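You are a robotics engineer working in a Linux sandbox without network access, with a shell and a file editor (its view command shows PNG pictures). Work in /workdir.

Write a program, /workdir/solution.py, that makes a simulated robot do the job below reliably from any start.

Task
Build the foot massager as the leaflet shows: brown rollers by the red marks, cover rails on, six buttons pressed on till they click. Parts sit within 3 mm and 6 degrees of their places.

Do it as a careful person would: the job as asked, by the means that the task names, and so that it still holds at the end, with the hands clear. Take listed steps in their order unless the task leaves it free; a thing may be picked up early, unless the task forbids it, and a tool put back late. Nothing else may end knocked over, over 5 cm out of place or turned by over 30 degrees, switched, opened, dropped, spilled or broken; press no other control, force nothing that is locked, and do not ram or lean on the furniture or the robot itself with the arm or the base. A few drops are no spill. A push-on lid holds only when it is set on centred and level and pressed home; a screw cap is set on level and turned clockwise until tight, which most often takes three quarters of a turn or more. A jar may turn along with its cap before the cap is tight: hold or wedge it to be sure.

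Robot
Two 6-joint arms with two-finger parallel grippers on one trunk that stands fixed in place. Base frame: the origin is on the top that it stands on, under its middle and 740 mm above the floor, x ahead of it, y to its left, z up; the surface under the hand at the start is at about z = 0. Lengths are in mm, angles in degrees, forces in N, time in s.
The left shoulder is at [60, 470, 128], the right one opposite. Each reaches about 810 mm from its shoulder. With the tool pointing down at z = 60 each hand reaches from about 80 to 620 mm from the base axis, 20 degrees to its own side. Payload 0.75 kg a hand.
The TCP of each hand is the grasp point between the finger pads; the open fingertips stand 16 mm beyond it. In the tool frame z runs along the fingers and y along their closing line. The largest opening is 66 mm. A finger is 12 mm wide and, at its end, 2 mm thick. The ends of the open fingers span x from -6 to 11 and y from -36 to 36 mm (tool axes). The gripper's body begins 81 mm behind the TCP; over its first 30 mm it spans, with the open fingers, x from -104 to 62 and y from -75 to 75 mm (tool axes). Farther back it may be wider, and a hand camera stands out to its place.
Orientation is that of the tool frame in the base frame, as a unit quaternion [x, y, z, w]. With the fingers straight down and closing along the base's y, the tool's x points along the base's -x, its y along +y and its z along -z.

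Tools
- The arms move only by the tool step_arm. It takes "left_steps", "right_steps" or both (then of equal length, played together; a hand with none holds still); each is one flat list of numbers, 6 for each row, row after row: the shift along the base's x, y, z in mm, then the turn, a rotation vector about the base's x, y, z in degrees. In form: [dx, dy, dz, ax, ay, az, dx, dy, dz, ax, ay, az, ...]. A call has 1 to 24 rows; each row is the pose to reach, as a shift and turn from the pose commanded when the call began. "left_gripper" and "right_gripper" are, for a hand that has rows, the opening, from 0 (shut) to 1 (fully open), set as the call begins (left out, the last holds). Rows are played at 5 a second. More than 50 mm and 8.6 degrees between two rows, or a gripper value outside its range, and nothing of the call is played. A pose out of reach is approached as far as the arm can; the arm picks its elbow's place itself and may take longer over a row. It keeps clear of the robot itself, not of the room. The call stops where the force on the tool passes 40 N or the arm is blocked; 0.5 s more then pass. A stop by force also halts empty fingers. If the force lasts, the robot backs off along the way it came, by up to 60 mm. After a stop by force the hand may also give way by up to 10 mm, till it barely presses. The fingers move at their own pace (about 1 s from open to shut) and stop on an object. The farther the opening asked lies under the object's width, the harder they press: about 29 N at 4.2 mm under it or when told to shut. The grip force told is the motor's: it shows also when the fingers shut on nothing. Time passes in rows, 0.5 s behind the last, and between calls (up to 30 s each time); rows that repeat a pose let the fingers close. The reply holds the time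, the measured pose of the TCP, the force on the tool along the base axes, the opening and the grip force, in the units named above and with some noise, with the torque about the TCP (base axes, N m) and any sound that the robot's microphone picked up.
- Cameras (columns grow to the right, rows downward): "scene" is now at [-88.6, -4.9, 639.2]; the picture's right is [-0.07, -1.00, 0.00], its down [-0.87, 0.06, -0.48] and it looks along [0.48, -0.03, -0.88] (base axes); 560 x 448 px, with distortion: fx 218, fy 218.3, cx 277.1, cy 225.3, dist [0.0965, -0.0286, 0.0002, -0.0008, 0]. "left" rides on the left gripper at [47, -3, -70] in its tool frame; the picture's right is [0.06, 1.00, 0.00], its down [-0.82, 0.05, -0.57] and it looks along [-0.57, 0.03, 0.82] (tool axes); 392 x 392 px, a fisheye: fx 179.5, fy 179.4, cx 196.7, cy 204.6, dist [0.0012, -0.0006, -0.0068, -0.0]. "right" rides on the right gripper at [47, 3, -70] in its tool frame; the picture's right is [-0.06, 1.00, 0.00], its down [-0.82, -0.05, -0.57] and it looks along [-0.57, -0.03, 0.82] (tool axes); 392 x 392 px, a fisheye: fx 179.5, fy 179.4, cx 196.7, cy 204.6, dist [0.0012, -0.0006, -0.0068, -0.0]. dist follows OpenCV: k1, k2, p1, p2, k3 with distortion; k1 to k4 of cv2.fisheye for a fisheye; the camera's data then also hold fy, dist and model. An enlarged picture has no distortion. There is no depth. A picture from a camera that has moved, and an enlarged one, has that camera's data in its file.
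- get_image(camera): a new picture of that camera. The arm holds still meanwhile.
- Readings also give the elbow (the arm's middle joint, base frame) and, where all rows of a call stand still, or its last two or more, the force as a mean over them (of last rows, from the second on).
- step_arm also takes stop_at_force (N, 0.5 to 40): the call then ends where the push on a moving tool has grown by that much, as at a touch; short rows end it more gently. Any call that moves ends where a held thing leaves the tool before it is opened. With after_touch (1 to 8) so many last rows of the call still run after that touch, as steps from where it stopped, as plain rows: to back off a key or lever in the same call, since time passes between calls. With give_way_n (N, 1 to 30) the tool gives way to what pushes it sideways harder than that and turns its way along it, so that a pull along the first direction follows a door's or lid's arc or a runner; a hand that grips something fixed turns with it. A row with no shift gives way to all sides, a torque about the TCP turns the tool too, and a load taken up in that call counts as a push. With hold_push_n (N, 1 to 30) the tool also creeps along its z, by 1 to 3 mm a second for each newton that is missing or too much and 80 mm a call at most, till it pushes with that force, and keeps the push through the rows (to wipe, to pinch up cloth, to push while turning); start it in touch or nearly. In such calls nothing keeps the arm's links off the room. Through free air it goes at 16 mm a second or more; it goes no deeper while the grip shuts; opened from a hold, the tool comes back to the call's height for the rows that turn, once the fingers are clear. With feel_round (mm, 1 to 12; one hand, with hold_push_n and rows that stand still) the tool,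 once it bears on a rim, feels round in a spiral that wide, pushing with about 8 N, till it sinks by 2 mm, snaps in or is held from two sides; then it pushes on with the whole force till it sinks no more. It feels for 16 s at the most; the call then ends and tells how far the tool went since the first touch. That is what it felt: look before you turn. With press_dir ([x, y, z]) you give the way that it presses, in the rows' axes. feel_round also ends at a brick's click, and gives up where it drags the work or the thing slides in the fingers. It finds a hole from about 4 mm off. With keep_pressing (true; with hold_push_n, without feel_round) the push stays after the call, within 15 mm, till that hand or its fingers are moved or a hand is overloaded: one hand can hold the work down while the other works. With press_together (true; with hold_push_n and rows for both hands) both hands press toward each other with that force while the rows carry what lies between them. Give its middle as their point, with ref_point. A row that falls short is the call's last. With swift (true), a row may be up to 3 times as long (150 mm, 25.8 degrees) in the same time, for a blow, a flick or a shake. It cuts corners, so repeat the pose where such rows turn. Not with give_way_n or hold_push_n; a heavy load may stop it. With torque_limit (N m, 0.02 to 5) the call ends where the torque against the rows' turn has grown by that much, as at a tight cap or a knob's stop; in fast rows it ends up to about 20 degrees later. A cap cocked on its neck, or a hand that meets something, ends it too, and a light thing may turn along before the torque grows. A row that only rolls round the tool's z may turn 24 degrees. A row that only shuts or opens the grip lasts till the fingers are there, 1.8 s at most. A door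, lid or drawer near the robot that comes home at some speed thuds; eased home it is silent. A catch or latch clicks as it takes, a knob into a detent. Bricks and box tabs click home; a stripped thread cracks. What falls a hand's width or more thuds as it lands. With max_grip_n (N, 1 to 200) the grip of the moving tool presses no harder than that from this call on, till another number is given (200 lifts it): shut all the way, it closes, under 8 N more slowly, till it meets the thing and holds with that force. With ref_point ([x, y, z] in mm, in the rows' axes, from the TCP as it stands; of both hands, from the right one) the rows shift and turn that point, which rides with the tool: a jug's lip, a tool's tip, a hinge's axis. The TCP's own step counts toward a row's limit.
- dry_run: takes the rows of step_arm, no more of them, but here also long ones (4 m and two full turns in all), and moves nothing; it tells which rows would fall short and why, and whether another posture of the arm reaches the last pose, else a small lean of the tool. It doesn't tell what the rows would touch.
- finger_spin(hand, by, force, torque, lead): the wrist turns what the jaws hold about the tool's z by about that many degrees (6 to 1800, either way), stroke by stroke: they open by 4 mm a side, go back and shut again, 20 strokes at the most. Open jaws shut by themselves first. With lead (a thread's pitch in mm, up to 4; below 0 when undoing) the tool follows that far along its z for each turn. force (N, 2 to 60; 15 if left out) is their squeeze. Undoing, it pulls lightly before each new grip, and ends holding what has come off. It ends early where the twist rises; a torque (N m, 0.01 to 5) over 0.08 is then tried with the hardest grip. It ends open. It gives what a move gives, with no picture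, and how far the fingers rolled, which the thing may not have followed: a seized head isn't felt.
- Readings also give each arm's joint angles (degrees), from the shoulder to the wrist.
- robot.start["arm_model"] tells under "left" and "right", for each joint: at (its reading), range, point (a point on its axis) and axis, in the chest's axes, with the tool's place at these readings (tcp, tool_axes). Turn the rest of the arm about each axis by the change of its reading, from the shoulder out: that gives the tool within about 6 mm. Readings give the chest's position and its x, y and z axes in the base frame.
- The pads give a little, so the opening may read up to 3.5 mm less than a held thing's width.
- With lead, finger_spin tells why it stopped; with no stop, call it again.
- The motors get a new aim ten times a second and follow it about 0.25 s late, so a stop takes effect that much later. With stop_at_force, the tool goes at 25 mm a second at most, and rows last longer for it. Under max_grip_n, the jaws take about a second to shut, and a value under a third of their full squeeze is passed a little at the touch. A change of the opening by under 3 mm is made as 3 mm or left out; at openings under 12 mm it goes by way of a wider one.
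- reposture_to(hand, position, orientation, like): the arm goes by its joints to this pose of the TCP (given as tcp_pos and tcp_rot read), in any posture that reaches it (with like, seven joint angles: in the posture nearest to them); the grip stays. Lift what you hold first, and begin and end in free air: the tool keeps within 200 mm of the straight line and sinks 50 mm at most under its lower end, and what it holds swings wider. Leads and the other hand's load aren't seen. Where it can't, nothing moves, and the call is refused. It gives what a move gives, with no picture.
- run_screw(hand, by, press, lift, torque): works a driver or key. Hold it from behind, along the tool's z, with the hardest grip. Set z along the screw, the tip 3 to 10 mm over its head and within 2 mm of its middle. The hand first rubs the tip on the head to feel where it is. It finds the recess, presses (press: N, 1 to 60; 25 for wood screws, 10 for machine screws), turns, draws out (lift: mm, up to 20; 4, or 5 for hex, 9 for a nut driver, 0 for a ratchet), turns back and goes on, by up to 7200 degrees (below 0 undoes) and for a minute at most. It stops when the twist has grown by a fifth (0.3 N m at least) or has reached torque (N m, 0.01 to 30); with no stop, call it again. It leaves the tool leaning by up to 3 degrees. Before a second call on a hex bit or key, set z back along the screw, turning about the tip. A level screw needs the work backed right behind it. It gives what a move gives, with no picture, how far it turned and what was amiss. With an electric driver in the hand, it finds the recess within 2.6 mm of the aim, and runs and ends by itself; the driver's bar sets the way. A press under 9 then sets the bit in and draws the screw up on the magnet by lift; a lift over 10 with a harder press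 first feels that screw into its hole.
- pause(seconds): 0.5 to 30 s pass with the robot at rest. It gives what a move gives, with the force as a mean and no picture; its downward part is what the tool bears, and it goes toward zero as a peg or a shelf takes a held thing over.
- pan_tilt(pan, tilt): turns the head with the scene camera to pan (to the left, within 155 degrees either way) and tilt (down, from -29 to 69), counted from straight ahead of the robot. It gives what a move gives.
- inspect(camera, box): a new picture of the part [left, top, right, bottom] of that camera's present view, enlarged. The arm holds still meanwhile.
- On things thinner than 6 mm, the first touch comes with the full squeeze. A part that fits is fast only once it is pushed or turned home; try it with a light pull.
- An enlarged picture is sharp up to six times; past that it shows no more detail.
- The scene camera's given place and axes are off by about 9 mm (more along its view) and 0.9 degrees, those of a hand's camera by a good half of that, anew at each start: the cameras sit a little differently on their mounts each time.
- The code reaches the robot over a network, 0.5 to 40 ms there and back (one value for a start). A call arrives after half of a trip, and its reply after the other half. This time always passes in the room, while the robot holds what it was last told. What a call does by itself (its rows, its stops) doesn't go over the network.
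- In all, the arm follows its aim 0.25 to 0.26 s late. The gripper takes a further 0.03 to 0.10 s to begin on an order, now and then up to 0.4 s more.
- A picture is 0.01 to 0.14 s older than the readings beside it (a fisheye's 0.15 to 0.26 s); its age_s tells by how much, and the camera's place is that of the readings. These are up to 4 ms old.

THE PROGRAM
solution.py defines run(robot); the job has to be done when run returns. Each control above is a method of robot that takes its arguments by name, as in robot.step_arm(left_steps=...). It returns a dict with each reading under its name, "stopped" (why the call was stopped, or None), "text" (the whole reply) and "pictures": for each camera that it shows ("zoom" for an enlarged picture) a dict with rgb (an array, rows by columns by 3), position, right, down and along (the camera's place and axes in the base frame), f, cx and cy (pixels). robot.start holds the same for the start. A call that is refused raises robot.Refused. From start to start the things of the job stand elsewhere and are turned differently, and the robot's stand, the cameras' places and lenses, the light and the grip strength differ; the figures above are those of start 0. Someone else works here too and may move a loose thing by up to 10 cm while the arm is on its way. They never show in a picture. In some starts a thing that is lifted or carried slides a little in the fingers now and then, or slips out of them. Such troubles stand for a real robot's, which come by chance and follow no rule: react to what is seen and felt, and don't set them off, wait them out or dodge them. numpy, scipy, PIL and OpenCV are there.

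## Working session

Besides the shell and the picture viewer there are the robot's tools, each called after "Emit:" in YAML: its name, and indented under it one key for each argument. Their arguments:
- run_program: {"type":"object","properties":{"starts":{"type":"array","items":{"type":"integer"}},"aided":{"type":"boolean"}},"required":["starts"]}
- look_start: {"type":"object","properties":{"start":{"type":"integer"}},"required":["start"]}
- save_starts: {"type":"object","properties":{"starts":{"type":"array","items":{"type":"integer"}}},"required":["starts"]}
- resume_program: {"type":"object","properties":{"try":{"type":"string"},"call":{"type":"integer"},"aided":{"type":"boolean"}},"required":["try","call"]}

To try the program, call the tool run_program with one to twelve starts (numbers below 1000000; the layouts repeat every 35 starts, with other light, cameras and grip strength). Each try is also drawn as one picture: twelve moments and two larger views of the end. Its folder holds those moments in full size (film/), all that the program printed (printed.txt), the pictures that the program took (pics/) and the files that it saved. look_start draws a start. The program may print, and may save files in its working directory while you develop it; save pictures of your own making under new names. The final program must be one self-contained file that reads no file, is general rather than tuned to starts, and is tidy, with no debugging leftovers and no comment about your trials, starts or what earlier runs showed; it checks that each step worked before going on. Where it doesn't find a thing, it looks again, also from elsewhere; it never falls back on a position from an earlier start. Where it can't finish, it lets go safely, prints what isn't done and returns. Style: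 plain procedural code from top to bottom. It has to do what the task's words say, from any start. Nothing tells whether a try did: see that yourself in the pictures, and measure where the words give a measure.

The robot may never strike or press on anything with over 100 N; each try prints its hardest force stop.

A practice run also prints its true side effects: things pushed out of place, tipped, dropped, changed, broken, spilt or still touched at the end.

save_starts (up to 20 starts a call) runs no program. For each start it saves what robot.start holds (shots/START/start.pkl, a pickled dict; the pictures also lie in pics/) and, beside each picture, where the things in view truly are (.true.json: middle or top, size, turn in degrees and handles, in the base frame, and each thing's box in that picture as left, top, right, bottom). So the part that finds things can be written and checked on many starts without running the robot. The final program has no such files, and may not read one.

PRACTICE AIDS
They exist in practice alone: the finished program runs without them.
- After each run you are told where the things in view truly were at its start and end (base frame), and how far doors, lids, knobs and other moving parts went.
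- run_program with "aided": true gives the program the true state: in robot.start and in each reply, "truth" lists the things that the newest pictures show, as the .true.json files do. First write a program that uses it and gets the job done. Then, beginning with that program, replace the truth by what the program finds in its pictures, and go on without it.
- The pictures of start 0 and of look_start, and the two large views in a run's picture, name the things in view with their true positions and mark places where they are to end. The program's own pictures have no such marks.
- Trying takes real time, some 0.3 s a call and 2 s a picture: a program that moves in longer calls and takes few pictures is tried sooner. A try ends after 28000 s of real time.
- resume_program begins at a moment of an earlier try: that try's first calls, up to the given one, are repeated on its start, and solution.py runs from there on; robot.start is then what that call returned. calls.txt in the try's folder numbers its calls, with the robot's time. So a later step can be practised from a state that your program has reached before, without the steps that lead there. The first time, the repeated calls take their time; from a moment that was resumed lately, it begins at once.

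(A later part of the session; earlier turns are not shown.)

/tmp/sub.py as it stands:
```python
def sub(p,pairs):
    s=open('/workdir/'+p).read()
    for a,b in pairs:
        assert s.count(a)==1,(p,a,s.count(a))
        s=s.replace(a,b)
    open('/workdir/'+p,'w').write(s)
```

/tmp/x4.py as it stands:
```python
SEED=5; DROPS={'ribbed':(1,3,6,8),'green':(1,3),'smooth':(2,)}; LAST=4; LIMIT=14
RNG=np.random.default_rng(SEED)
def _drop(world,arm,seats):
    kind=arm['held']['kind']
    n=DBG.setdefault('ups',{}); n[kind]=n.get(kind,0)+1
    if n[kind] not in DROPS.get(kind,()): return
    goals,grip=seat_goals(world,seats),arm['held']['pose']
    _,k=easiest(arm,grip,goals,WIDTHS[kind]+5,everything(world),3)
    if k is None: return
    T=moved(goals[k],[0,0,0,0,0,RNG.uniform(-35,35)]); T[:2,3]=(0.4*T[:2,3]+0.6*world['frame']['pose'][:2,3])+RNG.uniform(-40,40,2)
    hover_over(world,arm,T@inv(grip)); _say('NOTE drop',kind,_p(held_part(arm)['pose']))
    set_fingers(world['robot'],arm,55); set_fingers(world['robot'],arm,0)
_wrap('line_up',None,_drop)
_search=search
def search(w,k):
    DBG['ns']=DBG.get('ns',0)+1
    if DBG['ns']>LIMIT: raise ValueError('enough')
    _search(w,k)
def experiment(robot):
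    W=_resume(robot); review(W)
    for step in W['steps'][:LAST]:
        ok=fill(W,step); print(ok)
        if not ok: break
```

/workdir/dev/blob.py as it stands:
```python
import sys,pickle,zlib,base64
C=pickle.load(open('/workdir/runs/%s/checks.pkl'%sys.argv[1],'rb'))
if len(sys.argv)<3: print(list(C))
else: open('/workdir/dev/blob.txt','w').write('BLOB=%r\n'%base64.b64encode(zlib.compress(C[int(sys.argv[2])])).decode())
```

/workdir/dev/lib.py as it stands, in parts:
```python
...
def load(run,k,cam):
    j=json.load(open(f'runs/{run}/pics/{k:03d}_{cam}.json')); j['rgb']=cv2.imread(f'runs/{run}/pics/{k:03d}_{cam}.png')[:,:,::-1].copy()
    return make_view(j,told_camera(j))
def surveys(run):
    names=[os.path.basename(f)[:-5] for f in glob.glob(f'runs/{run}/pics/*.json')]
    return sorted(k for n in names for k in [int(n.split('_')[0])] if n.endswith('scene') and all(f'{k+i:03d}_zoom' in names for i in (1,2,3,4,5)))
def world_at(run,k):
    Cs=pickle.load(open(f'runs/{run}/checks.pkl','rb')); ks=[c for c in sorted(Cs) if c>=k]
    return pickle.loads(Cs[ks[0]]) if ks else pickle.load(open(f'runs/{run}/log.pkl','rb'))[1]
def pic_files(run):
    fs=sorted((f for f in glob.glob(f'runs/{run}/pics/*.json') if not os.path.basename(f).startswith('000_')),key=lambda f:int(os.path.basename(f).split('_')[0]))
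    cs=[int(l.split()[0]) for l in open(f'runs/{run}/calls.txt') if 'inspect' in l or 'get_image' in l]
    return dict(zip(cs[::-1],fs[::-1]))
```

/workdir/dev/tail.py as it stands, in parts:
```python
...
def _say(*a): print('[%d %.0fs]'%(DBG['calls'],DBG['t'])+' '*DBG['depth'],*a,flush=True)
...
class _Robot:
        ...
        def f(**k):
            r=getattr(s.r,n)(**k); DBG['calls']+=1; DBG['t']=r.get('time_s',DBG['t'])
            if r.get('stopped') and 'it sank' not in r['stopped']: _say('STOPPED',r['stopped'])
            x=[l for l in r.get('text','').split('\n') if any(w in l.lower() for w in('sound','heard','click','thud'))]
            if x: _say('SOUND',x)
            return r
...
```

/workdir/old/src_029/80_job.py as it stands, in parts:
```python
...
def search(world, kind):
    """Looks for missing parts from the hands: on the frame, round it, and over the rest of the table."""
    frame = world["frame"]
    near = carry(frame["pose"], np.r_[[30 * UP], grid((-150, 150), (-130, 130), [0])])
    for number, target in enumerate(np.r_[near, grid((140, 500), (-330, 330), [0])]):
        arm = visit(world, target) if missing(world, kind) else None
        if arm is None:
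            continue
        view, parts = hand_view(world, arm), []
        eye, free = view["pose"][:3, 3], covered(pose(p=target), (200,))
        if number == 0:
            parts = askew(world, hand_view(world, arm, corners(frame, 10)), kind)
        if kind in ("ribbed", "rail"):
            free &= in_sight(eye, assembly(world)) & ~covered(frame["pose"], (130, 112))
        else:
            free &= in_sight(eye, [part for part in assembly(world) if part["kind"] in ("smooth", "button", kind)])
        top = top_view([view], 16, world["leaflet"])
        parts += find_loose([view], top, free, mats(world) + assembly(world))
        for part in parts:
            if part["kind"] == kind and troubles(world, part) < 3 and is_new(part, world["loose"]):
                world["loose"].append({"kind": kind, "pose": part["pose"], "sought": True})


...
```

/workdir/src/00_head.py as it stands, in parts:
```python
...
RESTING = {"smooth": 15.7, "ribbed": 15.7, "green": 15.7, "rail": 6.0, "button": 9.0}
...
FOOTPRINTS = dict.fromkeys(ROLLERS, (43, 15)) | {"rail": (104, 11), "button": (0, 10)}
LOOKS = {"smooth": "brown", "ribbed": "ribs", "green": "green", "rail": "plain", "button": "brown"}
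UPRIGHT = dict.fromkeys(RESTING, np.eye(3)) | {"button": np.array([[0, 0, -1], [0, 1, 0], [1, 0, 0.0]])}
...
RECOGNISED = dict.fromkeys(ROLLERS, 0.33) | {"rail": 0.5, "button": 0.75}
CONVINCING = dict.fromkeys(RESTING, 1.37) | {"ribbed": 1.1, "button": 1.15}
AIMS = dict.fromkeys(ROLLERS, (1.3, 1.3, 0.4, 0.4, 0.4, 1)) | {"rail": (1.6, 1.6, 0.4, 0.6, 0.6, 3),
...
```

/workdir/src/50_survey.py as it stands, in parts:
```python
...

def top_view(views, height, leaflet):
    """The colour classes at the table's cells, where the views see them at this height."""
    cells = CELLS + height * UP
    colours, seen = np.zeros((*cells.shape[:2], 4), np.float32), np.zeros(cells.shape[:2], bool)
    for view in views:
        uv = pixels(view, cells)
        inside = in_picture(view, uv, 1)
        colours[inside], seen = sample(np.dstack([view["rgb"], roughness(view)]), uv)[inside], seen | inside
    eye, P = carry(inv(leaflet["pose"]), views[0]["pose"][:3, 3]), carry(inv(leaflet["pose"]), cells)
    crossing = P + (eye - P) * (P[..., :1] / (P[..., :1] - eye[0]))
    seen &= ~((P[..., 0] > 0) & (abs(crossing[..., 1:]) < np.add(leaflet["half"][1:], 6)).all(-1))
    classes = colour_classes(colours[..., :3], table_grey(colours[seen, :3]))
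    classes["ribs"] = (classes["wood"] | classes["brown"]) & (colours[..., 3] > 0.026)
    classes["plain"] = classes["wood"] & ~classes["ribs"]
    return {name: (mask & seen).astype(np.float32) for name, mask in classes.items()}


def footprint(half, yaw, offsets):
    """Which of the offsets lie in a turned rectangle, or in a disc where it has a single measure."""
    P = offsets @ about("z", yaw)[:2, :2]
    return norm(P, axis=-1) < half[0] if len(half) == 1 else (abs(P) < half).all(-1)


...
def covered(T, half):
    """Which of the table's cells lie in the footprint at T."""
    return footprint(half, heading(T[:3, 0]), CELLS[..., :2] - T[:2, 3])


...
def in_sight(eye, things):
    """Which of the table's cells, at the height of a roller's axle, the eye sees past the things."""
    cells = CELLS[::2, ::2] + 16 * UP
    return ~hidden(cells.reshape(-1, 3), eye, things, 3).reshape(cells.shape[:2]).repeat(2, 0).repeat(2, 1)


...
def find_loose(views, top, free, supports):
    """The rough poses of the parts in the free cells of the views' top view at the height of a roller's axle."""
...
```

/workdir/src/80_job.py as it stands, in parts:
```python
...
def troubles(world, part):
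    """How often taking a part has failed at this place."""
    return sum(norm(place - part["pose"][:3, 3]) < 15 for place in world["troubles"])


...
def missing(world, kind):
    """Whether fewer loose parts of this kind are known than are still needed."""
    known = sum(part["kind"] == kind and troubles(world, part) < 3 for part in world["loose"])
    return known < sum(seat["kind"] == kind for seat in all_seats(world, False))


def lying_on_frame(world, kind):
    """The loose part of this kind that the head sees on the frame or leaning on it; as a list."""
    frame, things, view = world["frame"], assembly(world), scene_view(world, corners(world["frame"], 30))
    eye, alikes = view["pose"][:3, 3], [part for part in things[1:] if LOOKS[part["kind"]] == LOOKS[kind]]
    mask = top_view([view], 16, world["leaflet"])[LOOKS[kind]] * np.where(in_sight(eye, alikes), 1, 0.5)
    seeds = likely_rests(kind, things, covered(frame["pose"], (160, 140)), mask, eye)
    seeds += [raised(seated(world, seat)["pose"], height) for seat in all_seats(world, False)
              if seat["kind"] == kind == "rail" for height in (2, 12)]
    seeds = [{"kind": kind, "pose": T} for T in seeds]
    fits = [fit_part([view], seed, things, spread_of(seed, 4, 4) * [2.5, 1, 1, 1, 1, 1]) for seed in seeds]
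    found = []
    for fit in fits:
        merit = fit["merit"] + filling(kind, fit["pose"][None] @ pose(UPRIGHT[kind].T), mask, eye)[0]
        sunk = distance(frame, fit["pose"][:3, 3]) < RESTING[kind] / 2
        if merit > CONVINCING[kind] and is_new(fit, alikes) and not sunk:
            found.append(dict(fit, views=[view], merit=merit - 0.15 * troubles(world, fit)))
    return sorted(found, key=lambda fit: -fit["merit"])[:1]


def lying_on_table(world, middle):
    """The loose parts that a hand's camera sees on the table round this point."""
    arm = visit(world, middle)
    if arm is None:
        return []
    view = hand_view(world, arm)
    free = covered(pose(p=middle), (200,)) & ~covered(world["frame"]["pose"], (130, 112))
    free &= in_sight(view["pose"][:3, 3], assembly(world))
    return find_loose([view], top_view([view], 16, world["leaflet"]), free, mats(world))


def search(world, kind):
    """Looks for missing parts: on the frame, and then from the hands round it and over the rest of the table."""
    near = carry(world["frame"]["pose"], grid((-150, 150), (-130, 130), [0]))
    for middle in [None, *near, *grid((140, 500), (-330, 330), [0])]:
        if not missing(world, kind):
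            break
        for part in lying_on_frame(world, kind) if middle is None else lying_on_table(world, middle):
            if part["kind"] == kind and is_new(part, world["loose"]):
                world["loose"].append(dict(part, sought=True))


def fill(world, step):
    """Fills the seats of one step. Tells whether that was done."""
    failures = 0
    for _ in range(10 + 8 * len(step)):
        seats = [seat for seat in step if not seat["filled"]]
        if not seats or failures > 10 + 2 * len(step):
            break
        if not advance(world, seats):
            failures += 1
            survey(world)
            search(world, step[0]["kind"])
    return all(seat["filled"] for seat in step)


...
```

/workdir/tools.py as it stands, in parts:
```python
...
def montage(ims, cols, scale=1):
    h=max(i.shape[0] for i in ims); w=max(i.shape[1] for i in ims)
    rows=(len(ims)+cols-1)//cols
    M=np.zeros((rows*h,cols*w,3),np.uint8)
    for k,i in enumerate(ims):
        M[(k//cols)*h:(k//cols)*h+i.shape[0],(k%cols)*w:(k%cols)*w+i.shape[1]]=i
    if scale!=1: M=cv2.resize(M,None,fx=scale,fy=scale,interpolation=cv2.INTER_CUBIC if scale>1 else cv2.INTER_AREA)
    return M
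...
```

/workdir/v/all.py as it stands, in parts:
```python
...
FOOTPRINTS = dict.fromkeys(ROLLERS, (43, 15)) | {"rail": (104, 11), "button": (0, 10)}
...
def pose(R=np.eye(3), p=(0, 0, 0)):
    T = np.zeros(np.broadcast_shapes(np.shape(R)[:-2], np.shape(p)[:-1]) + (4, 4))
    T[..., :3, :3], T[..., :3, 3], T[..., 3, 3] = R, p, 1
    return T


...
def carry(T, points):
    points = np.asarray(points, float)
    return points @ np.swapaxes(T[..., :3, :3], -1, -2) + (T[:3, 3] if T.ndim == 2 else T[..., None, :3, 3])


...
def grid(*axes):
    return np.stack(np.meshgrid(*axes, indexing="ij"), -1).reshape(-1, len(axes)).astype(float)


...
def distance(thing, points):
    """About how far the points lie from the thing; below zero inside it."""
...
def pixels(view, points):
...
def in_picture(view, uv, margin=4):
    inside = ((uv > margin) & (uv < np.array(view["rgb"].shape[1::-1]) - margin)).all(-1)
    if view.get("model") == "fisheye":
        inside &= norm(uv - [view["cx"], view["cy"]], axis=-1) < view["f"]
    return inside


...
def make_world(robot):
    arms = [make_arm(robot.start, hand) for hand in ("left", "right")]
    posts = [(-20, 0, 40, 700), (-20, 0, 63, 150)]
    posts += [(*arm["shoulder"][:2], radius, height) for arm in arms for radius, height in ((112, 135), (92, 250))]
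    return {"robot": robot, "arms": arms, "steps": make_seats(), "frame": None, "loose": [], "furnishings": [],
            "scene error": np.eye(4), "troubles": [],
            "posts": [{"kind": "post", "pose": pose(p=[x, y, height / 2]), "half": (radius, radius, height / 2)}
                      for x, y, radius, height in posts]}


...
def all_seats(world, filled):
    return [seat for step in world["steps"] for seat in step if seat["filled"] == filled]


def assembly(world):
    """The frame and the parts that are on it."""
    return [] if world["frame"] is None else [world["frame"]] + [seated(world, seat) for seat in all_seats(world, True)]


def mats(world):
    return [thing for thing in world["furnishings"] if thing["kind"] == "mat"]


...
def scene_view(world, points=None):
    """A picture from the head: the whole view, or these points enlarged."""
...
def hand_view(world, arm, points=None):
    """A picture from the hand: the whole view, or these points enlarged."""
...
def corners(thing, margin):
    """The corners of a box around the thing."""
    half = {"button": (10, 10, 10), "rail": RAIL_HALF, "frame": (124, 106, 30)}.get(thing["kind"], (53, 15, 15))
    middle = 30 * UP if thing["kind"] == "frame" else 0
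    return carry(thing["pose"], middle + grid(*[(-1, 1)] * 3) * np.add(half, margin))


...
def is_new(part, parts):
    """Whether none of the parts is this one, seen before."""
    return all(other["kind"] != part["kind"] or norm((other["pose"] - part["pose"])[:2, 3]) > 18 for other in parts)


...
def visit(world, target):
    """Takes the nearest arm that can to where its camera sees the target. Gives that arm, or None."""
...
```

View /workdir/v/a.png

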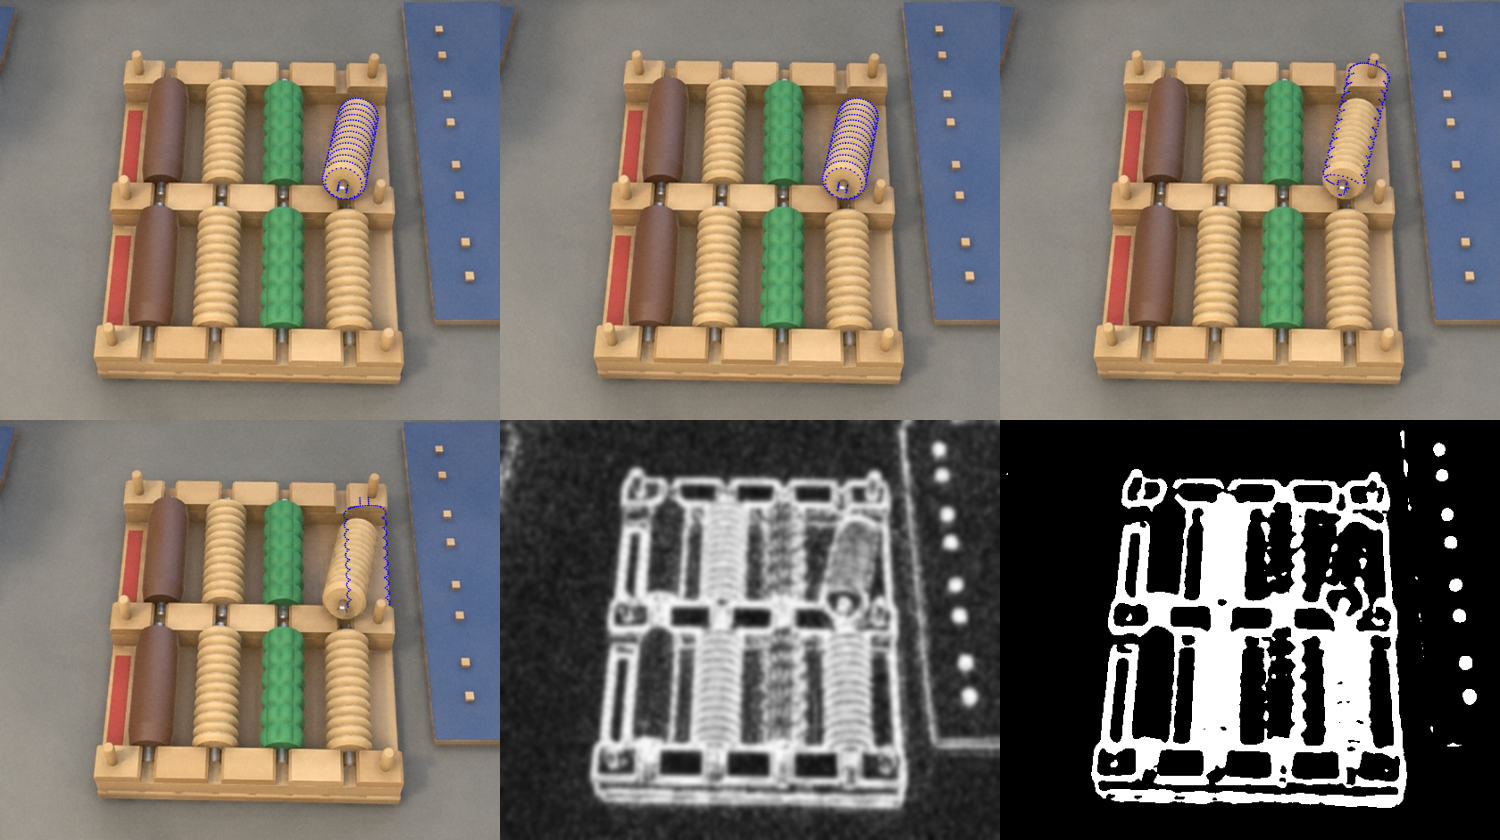

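```bash
cd /workdir && cat > /tmp/e.py <<'E'
import sys; sys.path.insert(0,'/tmp')
from sub import sub
sub('src/80_job.py',[
('''def lying_on_frame(world, kind):
    """The loose part of this kind that the head sees on the frame or leaning on it; as a list."""
    frame, things, view = world["frame"], assembly(world), scene_view(world, corners(world["frame"], 30))
''','''def lying_on_frame(world, kind, view):
    """The loose part of this kind that the view shows on the frame or leaning on it; as a list."""
    frame, things = world["frame"], assembly(world)
'''),
('''def lying_on_table(world, middle):
    """The loose parts that a hand's camera sees on the table round this point."""
    arm = visit(world, middle)
    if arm is None:
        return []
    view = hand_view(world, arm)
    free''','''def lying_on_table(world, middle, view):
    """The loose parts that the view shows on the table round this point."""
    free'''),
('''    """Looks for missing parts: on the frame, and then from the hands round it and over the rest of the table."""
    near = carry(world["frame"]["pose"], grid((-150, 150), (-130, 130), [0]))
    for middle in [None, *near, *grid((140, 500), (-330, 330), [0])]:
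        if not missing(world, kind):
            break
        for part in lying_on_frame(world, kind) if middle is None else lying_on_table(world, middle):
            if part["kind"] == kind and is_new(part, world["loose"]):
                world["loose"].append(dict(part, sought=True))
''','''    """Looks for missing parts: on the frame from the head, and then from the hands on it, round it and farther off."""
    T, box = world["frame"]["pose"], corners(world["frame"], 30)
    if missing(world, kind):
        add_found(world, kind, lying_on_frame(world, kind, scene_view(world, box)))
    places = np.r_[carry(T, grid((-150, 150), (-130, 130), [0])), T[None, :3, 3], grid((140, 500), (-330, 330), [0])]
    for number, middle in enumerate(places):
        arm = missing(world, kind) and visit(world, middle)
        if arm:
            add_found(world, kind, lying_on_table(world, middle, hand_view(world, arm)))
        if arm and number < 5 and missing(world, kind):
            add_found(world, kind, lying_on_frame(world, kind, hand_view(world, arm, box)))
'''),
('''def search(world, kind):''','''def add_found(world, kind, parts):
    world["loose"] += [dict(part, sought=True) for part in parts
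                       if part["kind"] == kind and is_new(part, world["loose"])]


def search(world, kind):'''),
])
E
python3 /tmp/e.py; grep -n "lying_on" dev/*.py | head; cat dev/x4.py; cat dev/res.sh; cat dev/drop.sh; cat dev/tail.py
```

```text
dev/d3.py:19:    t=time.time(); r=lying_on_frame(W,kind)
dev/tail.py:88:_wrap('lying_on_frame',lambda r,w,k:_say('ON FRAME',k,[(_p(p['pose']),'%.2f'%p['merit']) for p in r]))
RNG=np.random.default_rng(SEED)
def _drop(world,arm,seats):
    kind=arm['held']['kind']
    n=DBG.setdefault('ups',{}); n[kind]=n.get(kind,0)+1
    if n[kind] not in DROPS.get(kind,()): return
    goals,grip=seat_goals(world,seats),arm['held']['pose']
    _,k=easiest(arm,grip,goals,WIDTHS[kind]+5,everything(world),3)
    if k is None: return
    T=moved(goals[k],[0,0,0,0,0,RNG.uniform(-35,35)]); T[:2,3]=(0.4*T[:2,3]+0.6*world['frame']['pose'][:2,3])+RNG.uniform(-40,40,2)
    hover_over(world,arm,T@inv(grip)); _say('NOTE drop',kind,_p(held_part(arm)['pose']))
    set_fingers(world['robot'],arm,55); set_fingers(world['robot'],arm,0)
_wrap('line_up',None,_drop)
_search=search
def search(w,k):
    DBG['ns']=DBG.get('ns',0)+1
    if DBG['ns']>LIMIT: raise ValueError('enough')
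    _search(w,k)
def experiment(robot):
    W=_resume(robot); review(W)
    for step in W['steps'][:LAST]:
        ok=fill(W,step); print(ok)
        if not ok: break
#!/bin/sh
# res.sh RUN CALL [experiment file]
cd /workdir; python3 dev/blob.py $1 $2; cat dev/blob.txt dev/x2.py ${3:-dev/x3.py} > dev/x.py; ./mk.sh dev/x.py
#!/bin/sh
grep "NOTE\|ON FRAME\|SOUGHT\|TAKE\|take ->\|fit_on\|set_down\|VISIT\|SECOND\|STOPPED\|Error\|Traceback\|survey False" /workdir/runs/$1/printed.txt | sed 's/  */ /g; s/\[ /[/g; s/ [0-9]*s\]/]/' | cut -c1-${W:-90} | head -${N:-70}


# ======== development tail
import pickle, time, traceback
np.set_printoptions(suppress=True,linewidth=200,precision=2)
DBG={'n':0,'depth':0,'calls':0,'t':0,'world':None,'rec':[]}
def _say(*a): print('[%d %.0fs]'%(DBG['calls'],DBG['t'])+' '*DBG['depth'],*a,flush=True)
def _p(T): return '(%.1f %.1f %.1f|%.0f %.0f)'%(*T[:3,3],heading(T[:3,0]),angle_between(T[:3,0],UP))
def _strip(v): return {k:x for k,x in v.items() if k not in('image','fields')}
def _draw(view,things,others):
    im=cv2.resize((255*(np.clip(view['image'][:,:,::-1],0,255)/255)**.85).astype(np.uint8),None,fx=1.5,fy=1.5,interpolation=cv2.INTER_CUBIC)
    for t in things:
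        P,D=visible_edges(view,t,others)
        for u,v in pixels(view,carry(t['pose'],P)): cv2.circle(im,(int(((u+.5)*1.5-.5)*16),int(((v+.5)*1.5-.5)*16)),9,(0,255,0) if t['kind']!='green' else (0,0,255),-1,cv2.LINE_AA,4)
    return im
def _save(tag,views,thing,others,args):
    DBG['n']+=1; name='f%03d_%s'%(DBG['n'],tag)
    ims=[_draw(v,[thing],others) for v in views]; h=max(i.shape[0] for i in ims)
    cv2.imwrite(name+'.jpg',np.concatenate([np.pad(i,((0,h-len(i)),(0,0),(0,0))) for i in ims],1),[cv2.IMWRITE_JPEG_QUALITY,80])
    DBG['rec'].append((name,[_strip(v) for v in views],args,others,thing)); return name
def _wrap(name,after=None,before=None):
    if name not in globals(): return
    f=globals()[name]
    def g(*a,**k):
        if before: before(*a,**k)
        DBG['depth']+=1
        try: r=f(*a,**k)
        finally: DBG['depth']-=1
        if after: after(r,*a,**k)
        return r
    globals()[name]=g
def _fp(r,views,rough,others,spread=None):
    _say(_save(r['kind'],views,r,others,(rough,spread)),_p(r['pose']),'moved',gap(r['pose'],rough['pose']),'agr %.2f'%r['agreement'])
def _ff(r,world,views,rough,spread,others=()):
    o=list(others)+[dict(kind=s['kind'],pose=(r or rough)['pose']@s['place']) for st in world['steps'] for s in st if s['filled']]
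    _say(_save('frame',views,r or rough,o,(rough,spread)),*((_p(r['pose']),'moved',gap(r['pose'],rough['pose']),'agr %.2f sh %.2f'%(r['agreement'],r['share'])) if r else ['NOT FOUND']))
_wrap('fit_part',_fp); _wrap('fit_button',_fp); _wrap('fit_frame',_ff)
_wrap('take',lambda r,w,p,s:_say('take ->',r and (r['arm']['hand'],'direct' if r['direct'] else 'relay','cost %.1f'%r['cost'],'tilt %.0f'%angle_between(tool_pose(r['arm'])[:3,2],-UP),'open',r['arm']['opening'])),lambda w,p,s:_say('TAKE',p['kind'],_p(p['pose'])))
_wrap('settle',lambda r,ro,arm,an,goal,*a:_say('settle',r,gap(tool_pose(arm)@an,goal)))
_wrap('lower',lambda r,ro,arm,goal,*a:_say('lower',gap(held_part(arm)['pose'],goal),arm['force'],'tool',(about('z',heading(tool_pose(arm)[:3,0])).T@gap(held_part(arm)['pose'],goal)[:3])[:2]))
_wrap('has_entered',lambda r,w,arm,goal:_say('entered',r,gap(held_part(arm)['pose'],goal)))
_wrap('line_up',lambda r,w,arm,s:DBG.update(goal=r and r[1]) or (r is None and _say('line_up -> None')))
_wrap('attain',lambda r,ro,arm,tool,*a,**k:r or _say('attain -> False',gap(tool_pose(arm),tool),arm['force']))
_wrap('push_home',lambda r,w,arm,s:_say('PUSH HOME',s['kind'],arm['clicked'])); _wrap('proves_empty',lambda r,w,s:_say('SECOND LOOK',s['kind'],'empty' if r else 'sits'))
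_wrap('visit',lambda r,w,t:_say('VISIT',t,r and r['hand'])); _wrap('review',lambda r,w:_say('review',len(all_seats(w,True))))
_wrap('search',lambda r,w,k:[_say('SOUGHT',p['kind'],_p(p['pose'])) for p in w['loose'] if p.get('sought')])
_wrap('fit_on',lambda r,w,arm,s:_say('fit_on ->',r)); _wrap('set_down',lambda r,w,arm,s:_say('set_down ->',r,r and _p(w['loose'][-1]['pose'])))
_wrap('look_at_pegs',lambda r,w,arm,s:_say('pegs (tool axes)',about('z',heading(tool_pose(arm)[:3,0])).T@gap(seated(w,s)['pose'],DBG['seat'])[:3],'yaw %.2f'%gap(seated(w,s)['pose'],DBG['seat'])[5]),lambda w,arm,s:DBG.update(seat=seated(w,s)['pose']))
_wrap('fit_peg',lambda r,view,rough,others:_say(_save('pegs',[view],r,others,(rough,None)),gap(r['pose'],rough['pose'])[:2],'sh %.2f n %d'%(r['share'],r['count'])))
_wrap('sits',lambda r,*a:_say('sits',r)); _wrap('bear_down',lambda r,ro,arm,*a,**k:_say('press',arm['clicked'],gap(held_part(arm)['pose'],DBG['goal'])[:3] if arm['held'] else tool_pose(arm)[:3,3],arm['force']))
_wrap('look_at_held',lambda r,w,arm,**k:_say('held',r,_p(arm['held']['pose']),'open',arm['opening']))
_wrap('survey',lambda r,w:_say('survey',r,[(p['kind'][:3],*p['pose'][:2,3].astype(int).tolist()) for p in w['loose']]))
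_wrap('calibrate',lambda r,w:_say('calibrate',r,[a['offsets'] for a in w['arms']]))
def _send(r,ro,arm,cmds,**k):
    h=arm['hand']; DBG.setdefault('lags',[]).append((DBG['calls'],h,cmds[-1].copy(),arm['q'].copy(),arm['force'].copy(),r[h+'_ft_torque'],arm['held'] and arm['held']['kind'],r['stopped'],list(k),arm['way'].copy(),arm['opening']))
    if arm['held'] and arm['opening']<WIDTHS[arm['held']['kind']]-4.5 and not k: _say('EMPTY HAND',_p(tool_pose(arm)))
_wrap('send',_send)
_wrap('make_world',lambda r,ro:DBG.update(world=r))
def _check(w,*a):
    arms=[dict(x,lens={k:v for k,v in x['lens'].items() if k!='rgb'}) for x in w['arms']]
    DBG.setdefault('checks',{})[DBG['calls']]=pickle.dumps(dict({k:v for k,v in w.items() if k not in('robot','scene')},arms=arms))
_wrap('advance',None,_check)
class _Robot:
    def __init__(s,r): s.r=r; s.start=r.start; s.Refused=r.Refused
    def __getattr__(s,n):
        def f(**k):
            r=getattr(s.r,n)(**k); DBG['calls']+=1; DBG['t']=r.get('time_s',DBG['t'])
            if r.get('stopped') and 'it sank' not in r['stopped']: _say('STOPPED',r['stopped'])
            x=[l for l in r.get('text','').split('\n') if any(w in l.lower() for w in('sound','heard','click','thud'))]
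            if x: _say('SOUND',x)
            return r
        return f
_run=run
def run(robot):
    t0=time.time()
    try: globals().get('experiment',_run)(_Robot(robot))
    except Exception: traceback.print_exc(file=__import__('sys').stdout)
    pickle.dump((DBG['rec'],{k:v for k,v in DBG['world'].items() if k not in('robot','scene')}),open('log.pkl','wb')); pickle.dump(DBG.get('lags'),open('lags.pkl','wb')); pickle.dump(DBG.get('checks'),open('checks.pkl','wb'))
    for l in DBG.get('notes',[])[-6:]: print(l)
    print(' '*2400)
    print('left:',[s['kind'] for st in DBG['world']['steps'] for s in st if not s['filled']],'real %.0f s, cpu %.0f'%(time.time()-t0,time.process_time()))
def _restore(robot,blob):
    import base64,zlib
    W=pickle.loads(zlib.decompress(base64.b64decode(blob))); W['robot']=robot; DBG['world']=W
    for a in W['arms']:
        a['lens']=dict(a['lens'],rgb=np.zeros((392,392,3),np.uint8))
    return W
_wrap('lying_on_frame',lambda r,w,k:_say('ON FRAME',k,[(_p(p['pose']),'%.2f'%p['merit']) for p in r]))
```

```bash
cd /workdir && cat > /tmp/e.py <<'E'
import sys; sys.path.insert(0,'/tmp')
from sub import sub
sub('src/80_job.py',[
('''    places = np.r_[carry(T, grid((-150, 150), (-130, 130), [0])), T[None, :3, 3], grid((140, 500), (-330, 330), [0])]
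    for number, middle in enumerate(places):
        arm = missing(world, kind) and visit(world, middle)
        if arm:
            add_found(world, kind, lying_on_table(world, middle, hand_view(world, arm)))
        if arm and number < 5 and missing(world, kind):
            add_found(world, kind, lying_on_frame(world, kind, hand_view(world, arm, box)))
''','''    for middle in np.r_[T[None, :3, 3], carry(T, grid((-150, 150), (-130, 130), [0])), grid((140, 500), (-330, 330), [0])]:
        arm = missing(world, kind) and visit(world, middle)
        if arm:
            view = hand_view(world, arm)
            add_found(world, kind, lying_on_table(world, middle, view))
            if missing(world, kind) and in_picture(view, pixels(view, box)).mean() > 0.7:
                add_found(world, kind, lying_on_frame(world, kind, hand_view(world, arm, box)))
'''),
])
sub('src/80_job.py',[
('''    T, box = world["frame"]["pose"], corners(world["frame"], 30)
''','''    box = corners(world["frame"], 30)
    near = carry(world["frame"]["pose"], np.r_[grid([0], [0], [0]), grid((-150, 150), (-130, 130), [0])])
'''),
('''np.r_[T[None, :3, 3], carry(T, grid((-150, 150), (-130, 130), [0])), grid((140, 500), (-330, 330), [0])]''','''np.r_[near, grid((140, 500), (-330, 330), [0])]'''),
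])
sub('dev/tail.py',[("lambda r,w,k:_say('ON FRAME'","lambda r,w,k,v:_say('ON FRAME'")])
E
python3 /tmp/e.py; python3 dev/blob.py 034_start153 | tail -5; grep -n "NOTE\|ON FRAME" runs/034_start153/printed.txt | cut -c1-100 | tail -22; tail -3 runs/034_start153/calls.txt | cut -c1-100
```

```text
[7, 47, 77, 119, 145, 186, 214, 259, 287, 324, 352, 386, 424, 475, 505, 535, 571, 601, 633, 665, 695, 727]
35:[65 199s]   NOTE drop smooth (349.0 16.8 103.5|-159 90)
66:[77 214s]  ON FRAME smooth [('(350.4 20.5 40.8|21 90)', '2.07')]
97:[133 304s]   NOTE drop ribbed (239.2 -3.6 103.3|164 90)
128:[145 318s]  ON FRAME ribbed [('(242.2 -1.1 40.2|163 86)', '1.59')]
158:[202 420s]   NOTE drop ribbed (283.5 -35.0 103.3|173 90)
189:[214 434s]  ON FRAME ribbed [('(271.5 -28.7 39.5|178 115)', '1.78')]
220:[275 548s]   NOTE drop green (285.6 -38.3 101.3|-147 90)
251:[287 563s]  ON FRAME green [('(269.2 -26.3 38.0|57 68)', '2.35')]
281:[340 664s]   NOTE drop green (354.4 15.9 100.0|174 90)
312:[352 678s]  ON FRAME green [('(355.7 -30.6 24.2|-1 89)', '2.20')]
361:[441 835s]   NOTE drop ribbed (308.6 -35.2 99.4|-157 90)
392:[453 849s]  ON FRAME ribbed []
426:[483 928s]  ON FRAME ribbed []
460:[513 1005s]  ON FRAME ribbed []
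499:[549 1109s]  ON FRAME ribbed []
533:[579 1186s]  ON FRAME ribbed []
571:[611 1267s]  ON FRAME ribbed []
609:[643 1348s]  ON FRAME ribbed []
643:[673 1427s]  ON FRAME ribbed []
681:[705 1515s]  ON FRAME ribbed []
787 1602.2 s inspect
788 1602.2 s inspect
789 1602.9 s inspect
```

```bash
cd /workdir && cat dev/blob.py dev/x2.py dev/x3.py; python3 dev/blob.py 034_start153 475; (echo "SEED=5; DROPS={}; LAST=4; LIMIT=3"; cat dev/x4.py) > /tmp/x4.py; dev/res.sh 034_start153 475 /tmp/x4.py; sed -n 526,531p runs/034_start153/calls.txt | cut -c1-80
```

```text
import sys,pickle,zlib,base64
C=pickle.load(open('/workdir/runs/%s/checks.pkl'%sys.argv[1],'rb'))
if len(sys.argv)<3: print(list(C))
else: open('/workdir/dev/blob.txt','w').write('BLOB=%r\n'%base64.b64encode(zlib.compress(C[int(sys.argv[2])])).decode())
def _resume(robot):
    W=_restore(robot,BLOB)
    for a in W['arms']: a['q']=inverse(a,read_tool(robot.start,a['hand']))
    W['troubles']=[]
    return W
def experiment(robot):
    W=_resume(robot); survey(W)
    for step in W['steps']: print(fill(W,step))
526 919.3 s step_arm
527 922.5 s step_arm
528 922.5 s get_image
529 927.5 s step_arm
530 927.5 s get_image
531 928.0 s inspect
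```

Emit:
resume_program:
  try: "034_start153"
  call: 528

```text
start 153: the program ran to its end; ended at 1147 s after 62 calls; force stops 0; side effects: none; picture: runs/035_start153/film.png
truly, at the start (base frame, mm): roller frame middle [293.0, -7.0, 29.0], turned 179.0 degrees; smooth foot roller middle [392.0, 270.0, 23.0], turned -95.0 degrees; ribbed foot roller middle [232.0, 297.0, 23.0], turned -54.0 degrees; knobbed foot roller middle [458.0, 264.0, 23.0], turned -95.0 degrees; ribbed foot roller middle [325.0, 276.0, 23.0], turned -95.0 degrees; smooth foot roller middle [323.0, -200.0, 23.0], turned -90.0 degrees; ribbed foot roller middle [455.0, -200.0, 23.0], turned -90.0 degrees; knobbed foot roller middle [170.0, -252.0, 19.0], turned -15.0 degrees; ribbed foot roller middle [389.0, -200.0, 23.0], turned -90.0 degrees; cover rail middle [366.0, 353.0, 14.0], turned -95.0 degrees; cover rail middle [370.0, 404.0, 14.0], turned -95.0 degrees; cover rail middle [355.0, -281.0, 14.0], turned -90.0 degrees; wooden button middle [166.0, -338.0, 9.0], turned -147.0 degrees; wooden button middle [280.0, -333.0, 17.0], turned -90.0 degrees; wooden button middle [330.0, -333.0, 17.0], turned -90.0 degrees; wooden button middle [380.0, -333.0, 17.0], turned -90.0 degrees
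truly, at the end (base frame, mm): roller frame middle [292.0, -8.0, 29.0], turned 179.0 degrees; smooth foot roller middle [237.0, 62.0, 31.0], turned 179.0 degrees; ribbed foot roller middle [348.0, 13.0, 31.0], turned -1.0 degrees; knobbed foot roller middle [346.0, -32.0, 31.0], turned -1.0 degrees; ribbed foot roller middle [237.0, 17.0, 31.0], turned 179.0 degrees; smooth foot roller middle [349.0, 59.0, 31.0], turned -1.0 degrees; ribbed foot roller middle [332.0, -83.0, 40.0], turned 168.0 degrees; knobbed foot roller middle [236.0, -30.0, 31.0], turned 178.0 degrees; ribbed foot roller middle [234.0, -76.0, 31.0], turned -2.0 degrees; cover rail middle [365.0, 353.0, 14.0], turned -95.0 degrees; cover rail middle [370.0, 404.0, 14.0], turned -95.0 degrees; cover rail middle [355.0, -281.0, 14.0], turned -90.0 degrees; wooden button middle [166.0, -338.0, 9.0], turned -147.0 degrees; wooden button middle [280.0, -333.0, 17.0], turned -90.0 degrees; wooden button middle [330.0, -333.0, 17.0], turned -90.0 degrees; wooden button middle [380.0, -333.0, 17.0], turned -90.0 degrees
                                                                                                                                                                                                                                                                                                                                                                                                                                                                                                                                                                                                                                                                                                                                                                                                                                                                                                                                                                                                                                                                                                                                                                                                                                                                                                                                                 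                                                                                                                                                                                                                                                                                                                                                                                                                                                                                                                                                                                                                                                                                                                                                                                                                                                                                                                                                                                                                                                                                                                         
left: ['ribbed', 'rail', 'rail', 'rail', 'button', 'button', 'button', 'button', 'button', 'button'] real 221 s, cpu 162
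```

```bash
cd /workdir && N=400 W=120 dev/drop.sh 035_start153; grep "ribbed" runs/035_start153/printed.txt | sed 's/  */ /g' | cut -c1-130 | awk '{print}' | sort -t' ' -k1,1 | awk -F'agr' '$2>0.5' | head -30; ls runs/035_start153/pics | grep -c png
```

```text
[15] ON FRAME ribbed []
[16] VISIT [294.96 -7.33 0.29] right
[18] ON FRAME ribbed [('(242.8 34.7 48.8|174 88)', '1.15')]
[18] SOUGHT ribbed (242.8 34.7 48.8|174 88)
[18] TAKE ribbed (242.8 34.7 48.8|174 88)
[21] take -> None
[29] ON FRAME ribbed []
[30] VISIT [294.92 -7.34 0.34] right
[32] ON FRAME ribbed [('(215.2 41.9 44.7|15 95)', '1.29')]
[32] SOUGHT ribbed (215.2 41.9 44.7|15 95)
[32] TAKE ribbed (215.2 41.9 44.7|15 95)
[35] take -> None
[43] ON FRAME ribbed []
[44] VISIT [294.93 -7.34 0.34] right
[46] ON FRAME ribbed [('(216.0 28.5 45.7|25 84)', '1.03')]
[46] SOUGHT ribbed (216.0 28.5 45.7|25 84)
[46] TAKE ribbed (216.0 28.5 45.7|25 84)
[54] take -> None
Traceback (most recent call last):
ValueError: enough
[8 926s] f007_ribbed (351.3 14.2 30.1|179 90) moved [ 0.24 0.1 -0.67 -0.01 -0.32 0.1 ] agr 0.60
[8 926s] f008_ribbed (240.2 17.6 30.1|179 90) moved [ 0.37 0.89 -0.71 -0.01 -0.26 -0.02] agr 0.53
[8 926s] f011_ribbed (237.7 -75.7 28.8|178 90) moved [ 0.02 -1.35 -1.95 -0.01 -0.34 -0.25] agr 0.63
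45
```

```bash
cd /workdir && ls runs/035_start153/pics | grep png | head -20 | tr '\n' ' '; python3 - <<'E'
import cv2,glob,sys
sys.path.insert(0,'/workdir')
from tools import *
fs=sorted(glob.glob('/workdir/runs/035_start153/pics/*.png'))
fs=[f for f in fs if not f.split('/')[-1].startswith('000')]
ims=[cv2.resize(cv2.imread(f),(480,420)) for f in fs[13:19]]
cv2.imwrite('/workdir/v/a.png',montage(ims,3))
E
```

```text
581_left.png 583_scene.png 584_zoom.png 585_zoom.png 586_zoom.png 587_zoom.png 588_zoom.png 589_zoom.png 590_scene.png 591_zoom.png 592_zoom.png 593_zoom.png 594_zoom.png 595_zoom.png 596_zoom.png 598_right.png 599_zoom.png 603_zoom.png 605_scene.png 606_zoom.png 
```

View /workdir/v/a.png

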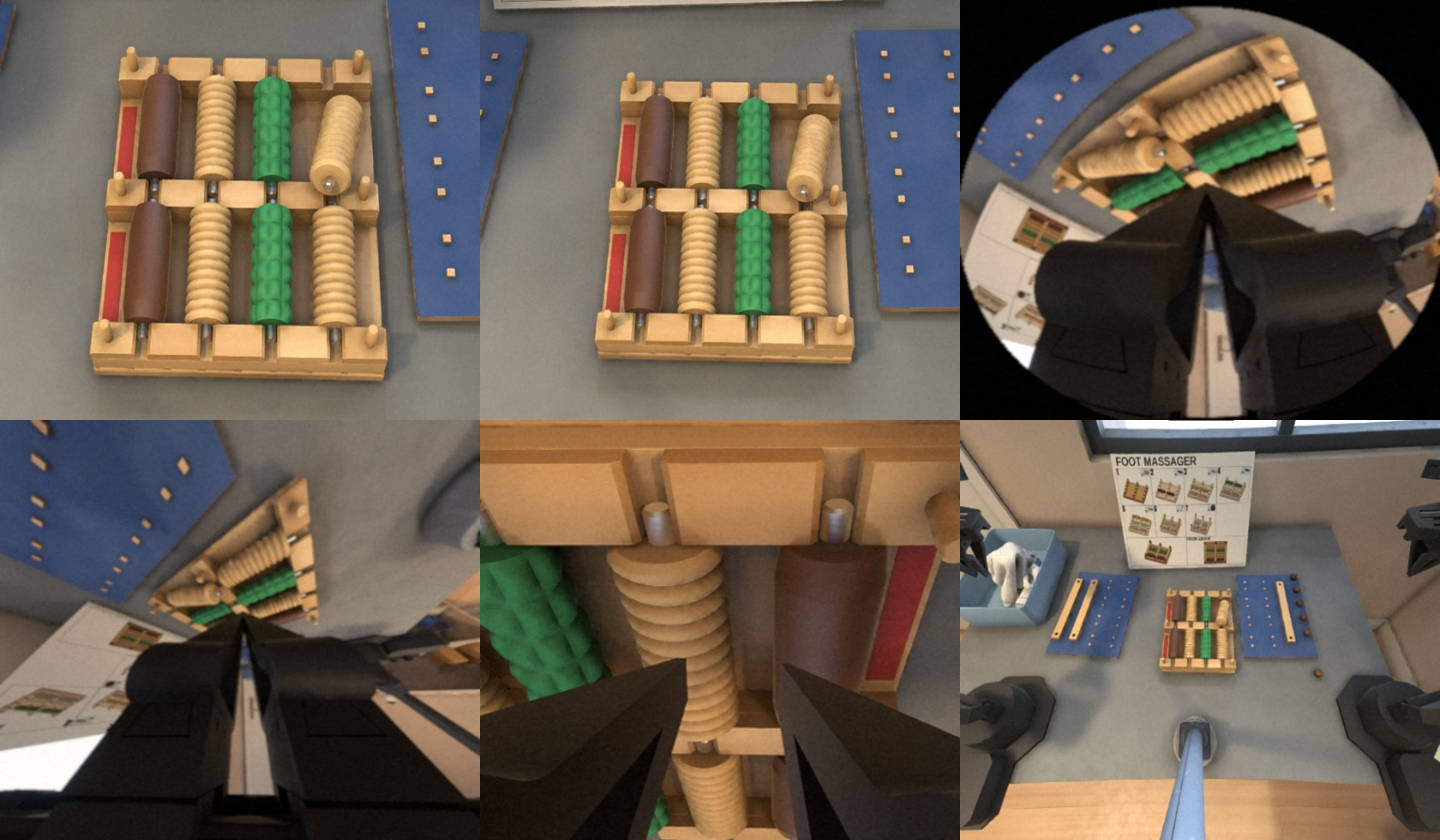

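```bash
cd /workdir && export OMP_NUM_THREADS=1 && cat > /tmp/e.py <<'E'
import sys; sys.path.insert(0,'/tmp')
from sub import sub
s=open('src/80_job.py').read()
a=s.index('def lying_on_table('); b=s.index('def fill(')
s=s[:a]+'''def lying_on_table(world, middle):
    """The loose parts that a hand's camera sees on the table round this point."""
    arm = visit(world, middle)
    if arm is None:
        return []
    view = hand_view(world, arm)
    free = covered(pose(p=middle), (200,)) & ~covered(world["frame"]["pose"], (130, 112))
    free &= in_sight(view["pose"][:3, 3], assembly(world))
    for part in world["loose"]:
        free &= ~covered(part["pose"], FOOTPRINTS[part["kind"]])
    return find_loose([view], top_view([view], 16, world["leaflet"]), free, mats(world))


def search(world, kind):
    """Looks for missing parts: on the frame, and then from the hands round it and over the rest of the table."""
    near = carry(world["frame"]["pose"], grid((-150, 150), (-130, 130), [0]))
    for middle in [None, *near, *grid((140, 500), (-330, 330), [0])]:
        if not missing(world, kind):
            break
        for part in lying_on_frame(world, kind) if middle is None else lying_on_table(world, middle):
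            if part["kind"] == kind and is_new(part, world["loose"]):
                world["loose"].append(dict(part, sought=True))


'''+s[b:]
open('src/80_job.py','w').write(s)
sub('src/80_job.py',[
('''def lying_on_frame(world, kind, view):
    """The loose part of this kind that the view shows on the frame or leaning on it; as a list."""
    frame, things = world["frame"], assembly(world)
''','''def lying_on_frame(world, kind):
    """The loose part of this kind that the head sees on the frame or leaning on it; as a list."""
    frame, things, view = world["frame"], assembly(world), scene_view(world, corners(world["frame"], 30))
''')])
sub('dev/tail.py',[("lambda r,w,k,v:_say('ON FRAME'","lambda r,w,k:_say('ON FRAME'")])
E
python3 /tmp/e.py
cat > dev/d5.py <<'E'
import sys; sys.path.insert(0,'dev')
import lib
from lib import *
run='034_start153'; ks=surveys(run); off=53
call={int(os.path.basename(f).split('_')[0]):c for c,f in pic_files(run).items()}
print([(i,call[k]-off) for i,k in enumerate(ks)])
src=open('src/50_survey.py').read()
ALL=[]
_fp=fit_part
def fp(views,rough,others,spread):
    r=_fp(views,rough,others,spread); ALL.append(r); return r
lib.fit_part=fp
_fl=filling; FL=[]
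def fl(k,p,m,e):
    r=_fl(k,p,m,e)
    if len(p)==1: FL.append(r[0])
    return r
lib.filling=fl
for th in (0.026,0.018,0.013):
  exec(src[src.index('def top_view'):src.index('def footprint')].replace('0.026',str(th)),lib.__dict__)
  for i in map(int,sys.argv[1:]):
    k=ks[i]; W=world_at(run,call[k]-off)
    v=load(run,k+5,'zoom'); v['pose']=W['scene error']@v['pose']; lib.scene_view=lambda w,p:v; ALL.clear(); FL.clear()
    r=lying_on_frame(W,'ribbed')
    m=np.array([f['merit'] for f in ALL]); o=np.argsort(-(m+FL))[:4]
    print(th,i,len(all_seats(W,True)),[(ALL[j]['pose'][:3,3].round().astype(int).tolist(),round(m[j],2),round(float(FL[j]),2)) for j in o])
E
python3 dev/d5.py 2 3 4 -1
```

```text
[(0, 1), (1, 71), (2, 139), (3, 208), (4, 281), (5, 346), (6, 447), (7, 477), (8, 507), (9, 543), (10, 573), (11, 605), (12, 637), (13, 667), (14, 699), (15, 731)]
0.026 2 2 [([240, -1, 44], np.float64(0.69), 0.9), ([240, -1, 44], np.float64(0.69), 0.9), ([240, -1, 44], np.float64(0.69), 0.9), ([241, -1, 42], np.float64(0.68), 0.9)]
0.026 3 3 [([270, -29, 41], np.float64(0.79), 0.94), ([270, -29, 41], np.float64(0.79), 0.94), ([272, -29, 39], np.float64(0.79), 0.94), ([270, -29, 41], np.float64(0.78), 0.94)]
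0.026 4 4 [([308, 45, 65], np.float64(0.54), 0.23), ([325, 74, 61], np.float64(0.38), 0.34), ([167, 51, 61], np.float64(0.46), 0.25), ([373, 45, 68], np.float64(0.3), 0.35)]
0.026 -1 7 [([266, 47, 68], np.float64(0.41), 0.44), ([301, 26, 63], np.float64(0.33), 0.45), ([311, 43, 64], np.float64(0.57), 0.2), ([303, 43, 70], np.float64(0.51), 0.26)]
0.018 2 2 [([240, -1, 44], np.float64(0.69), 0.86), ([240, -1, 44], np.float64(0.69), 0.86), ([239, -1, 45], np.float64(0.69), 0.86), ([241, -1, 42], np.float64(0.68), 0.87)]
0.018 3 3 [([271, -29, 40], np.float64(0.79), 0.98), ([271, -29, 41], np.float64(0.79), 0.98), ([270, -29, 41], np.float64(0.79), 0.98), ([271, -29, 41], np.float64(0.79), 0.98)]
0.018 4 4 [([397, -68, 36], np.float64(0.61), 0.69), ([167, 51, 61], np.float64(0.46), 0.55), ([172, 55, 48], np.float64(0.42), 0.58), ([171, 52, 53], np.float64(0.32), 0.67)]
0.018 -1 7 [([327, -84, 60], np.float64(0.56), 0.71), ([330, -82, 55], np.float64(0.54), 0.72), ([335, -86, 41], np.float64(0.52), 0.69), ([335, -83, 43], np.float64(0.53), 0.68)]
0.013 2 2 [([239, -1, 45], np.float64(0.69), 0.88), ([240, -1, 44], np.float64(0.69), 0.87), ([240, -1, 43], np.float64(0.68), 0.87), ([241, -1, 43], np.float64(0.68), 0.88)]
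0.013 3 3 [([271, -29, 41], np.float64(0.79), 0.93), ([270, -29, 42], np.float64(0.78), 0.93), ([270, -29, 42], np.float64(0.77), 0.93), ([271, -29, 41], np.float64(0.77), 0.93)]
0.013 4 4 [([397, -68, 36], np.float64(0.61), 0.74), ([172, 55, 48], np.float64(0.42), 0.75), ([174, -65, 43], np.float64(0.42), 0.66), ([381, -64, 57], np.float64(0.32), 0.71)]
0.013 -1 7 [([327, -84, 60], np.float64(0.56), 0.8), ([324, -83, 63], np.float64(0.56), 0.8), ([330, -83, 55], np.float64(0.55), 0.8), ([330, -82, 55], np.float64(0.54), 0.8)]
```

```bash
cd /workdir && cat > /tmp/e.py <<'E'
import sys; sys.path.insert(0,'/tmp')
from sub import sub
sub('src/50_survey.py',[
('''    classes["ribs"] = (classes["wood"] | classes["brown"]) & (colours[..., 3] > 0.026)
''','''    classes["ribs"], classes["rough"] = ((classes["wood"] | classes["brown"]) & (colours[..., 3] > least)
                                         for least in (0.026, 0.018))
''')])
sub('src/00_head.py',[('"ribbed": "ribs"','"ribbed": "rough"'),('{"ribbed": 1.1, "button": 1.15}','{"ribbed": 1.15, "button": 1.15}')])
sub('src/80_job.py',[
('''        sunk = distance(frame, fit["pose"][:3, 3]) < RESTING[kind] / 2
        if merit > CONVINCING[kind] and is_new(fit, alikes) and not sunk:
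            found.append(dict(fit, views=[view], merit=merit - 0.15 * troubles(world, fit)))
''','''        merit -= 0.08 * troubles(world, fit)
        sunk = distance(frame, fit["pose"][:3, 3]) < RESTING[kind] / 2
        if merit > CONVINCING[kind] and is_new(fit, alikes) and not sunk:
            found.append(dict(fit, views=[view], merit=merit))
''')])
E
python3 /tmp/e.py; (echo "SEED=5; DROPS={}; LAST=4; LIMIT=5"; cat dev/x4.py) > /tmp/x4.py; dev/res.sh 034_start153 475 /tmp/x4.py
```

```text
(no output)
```

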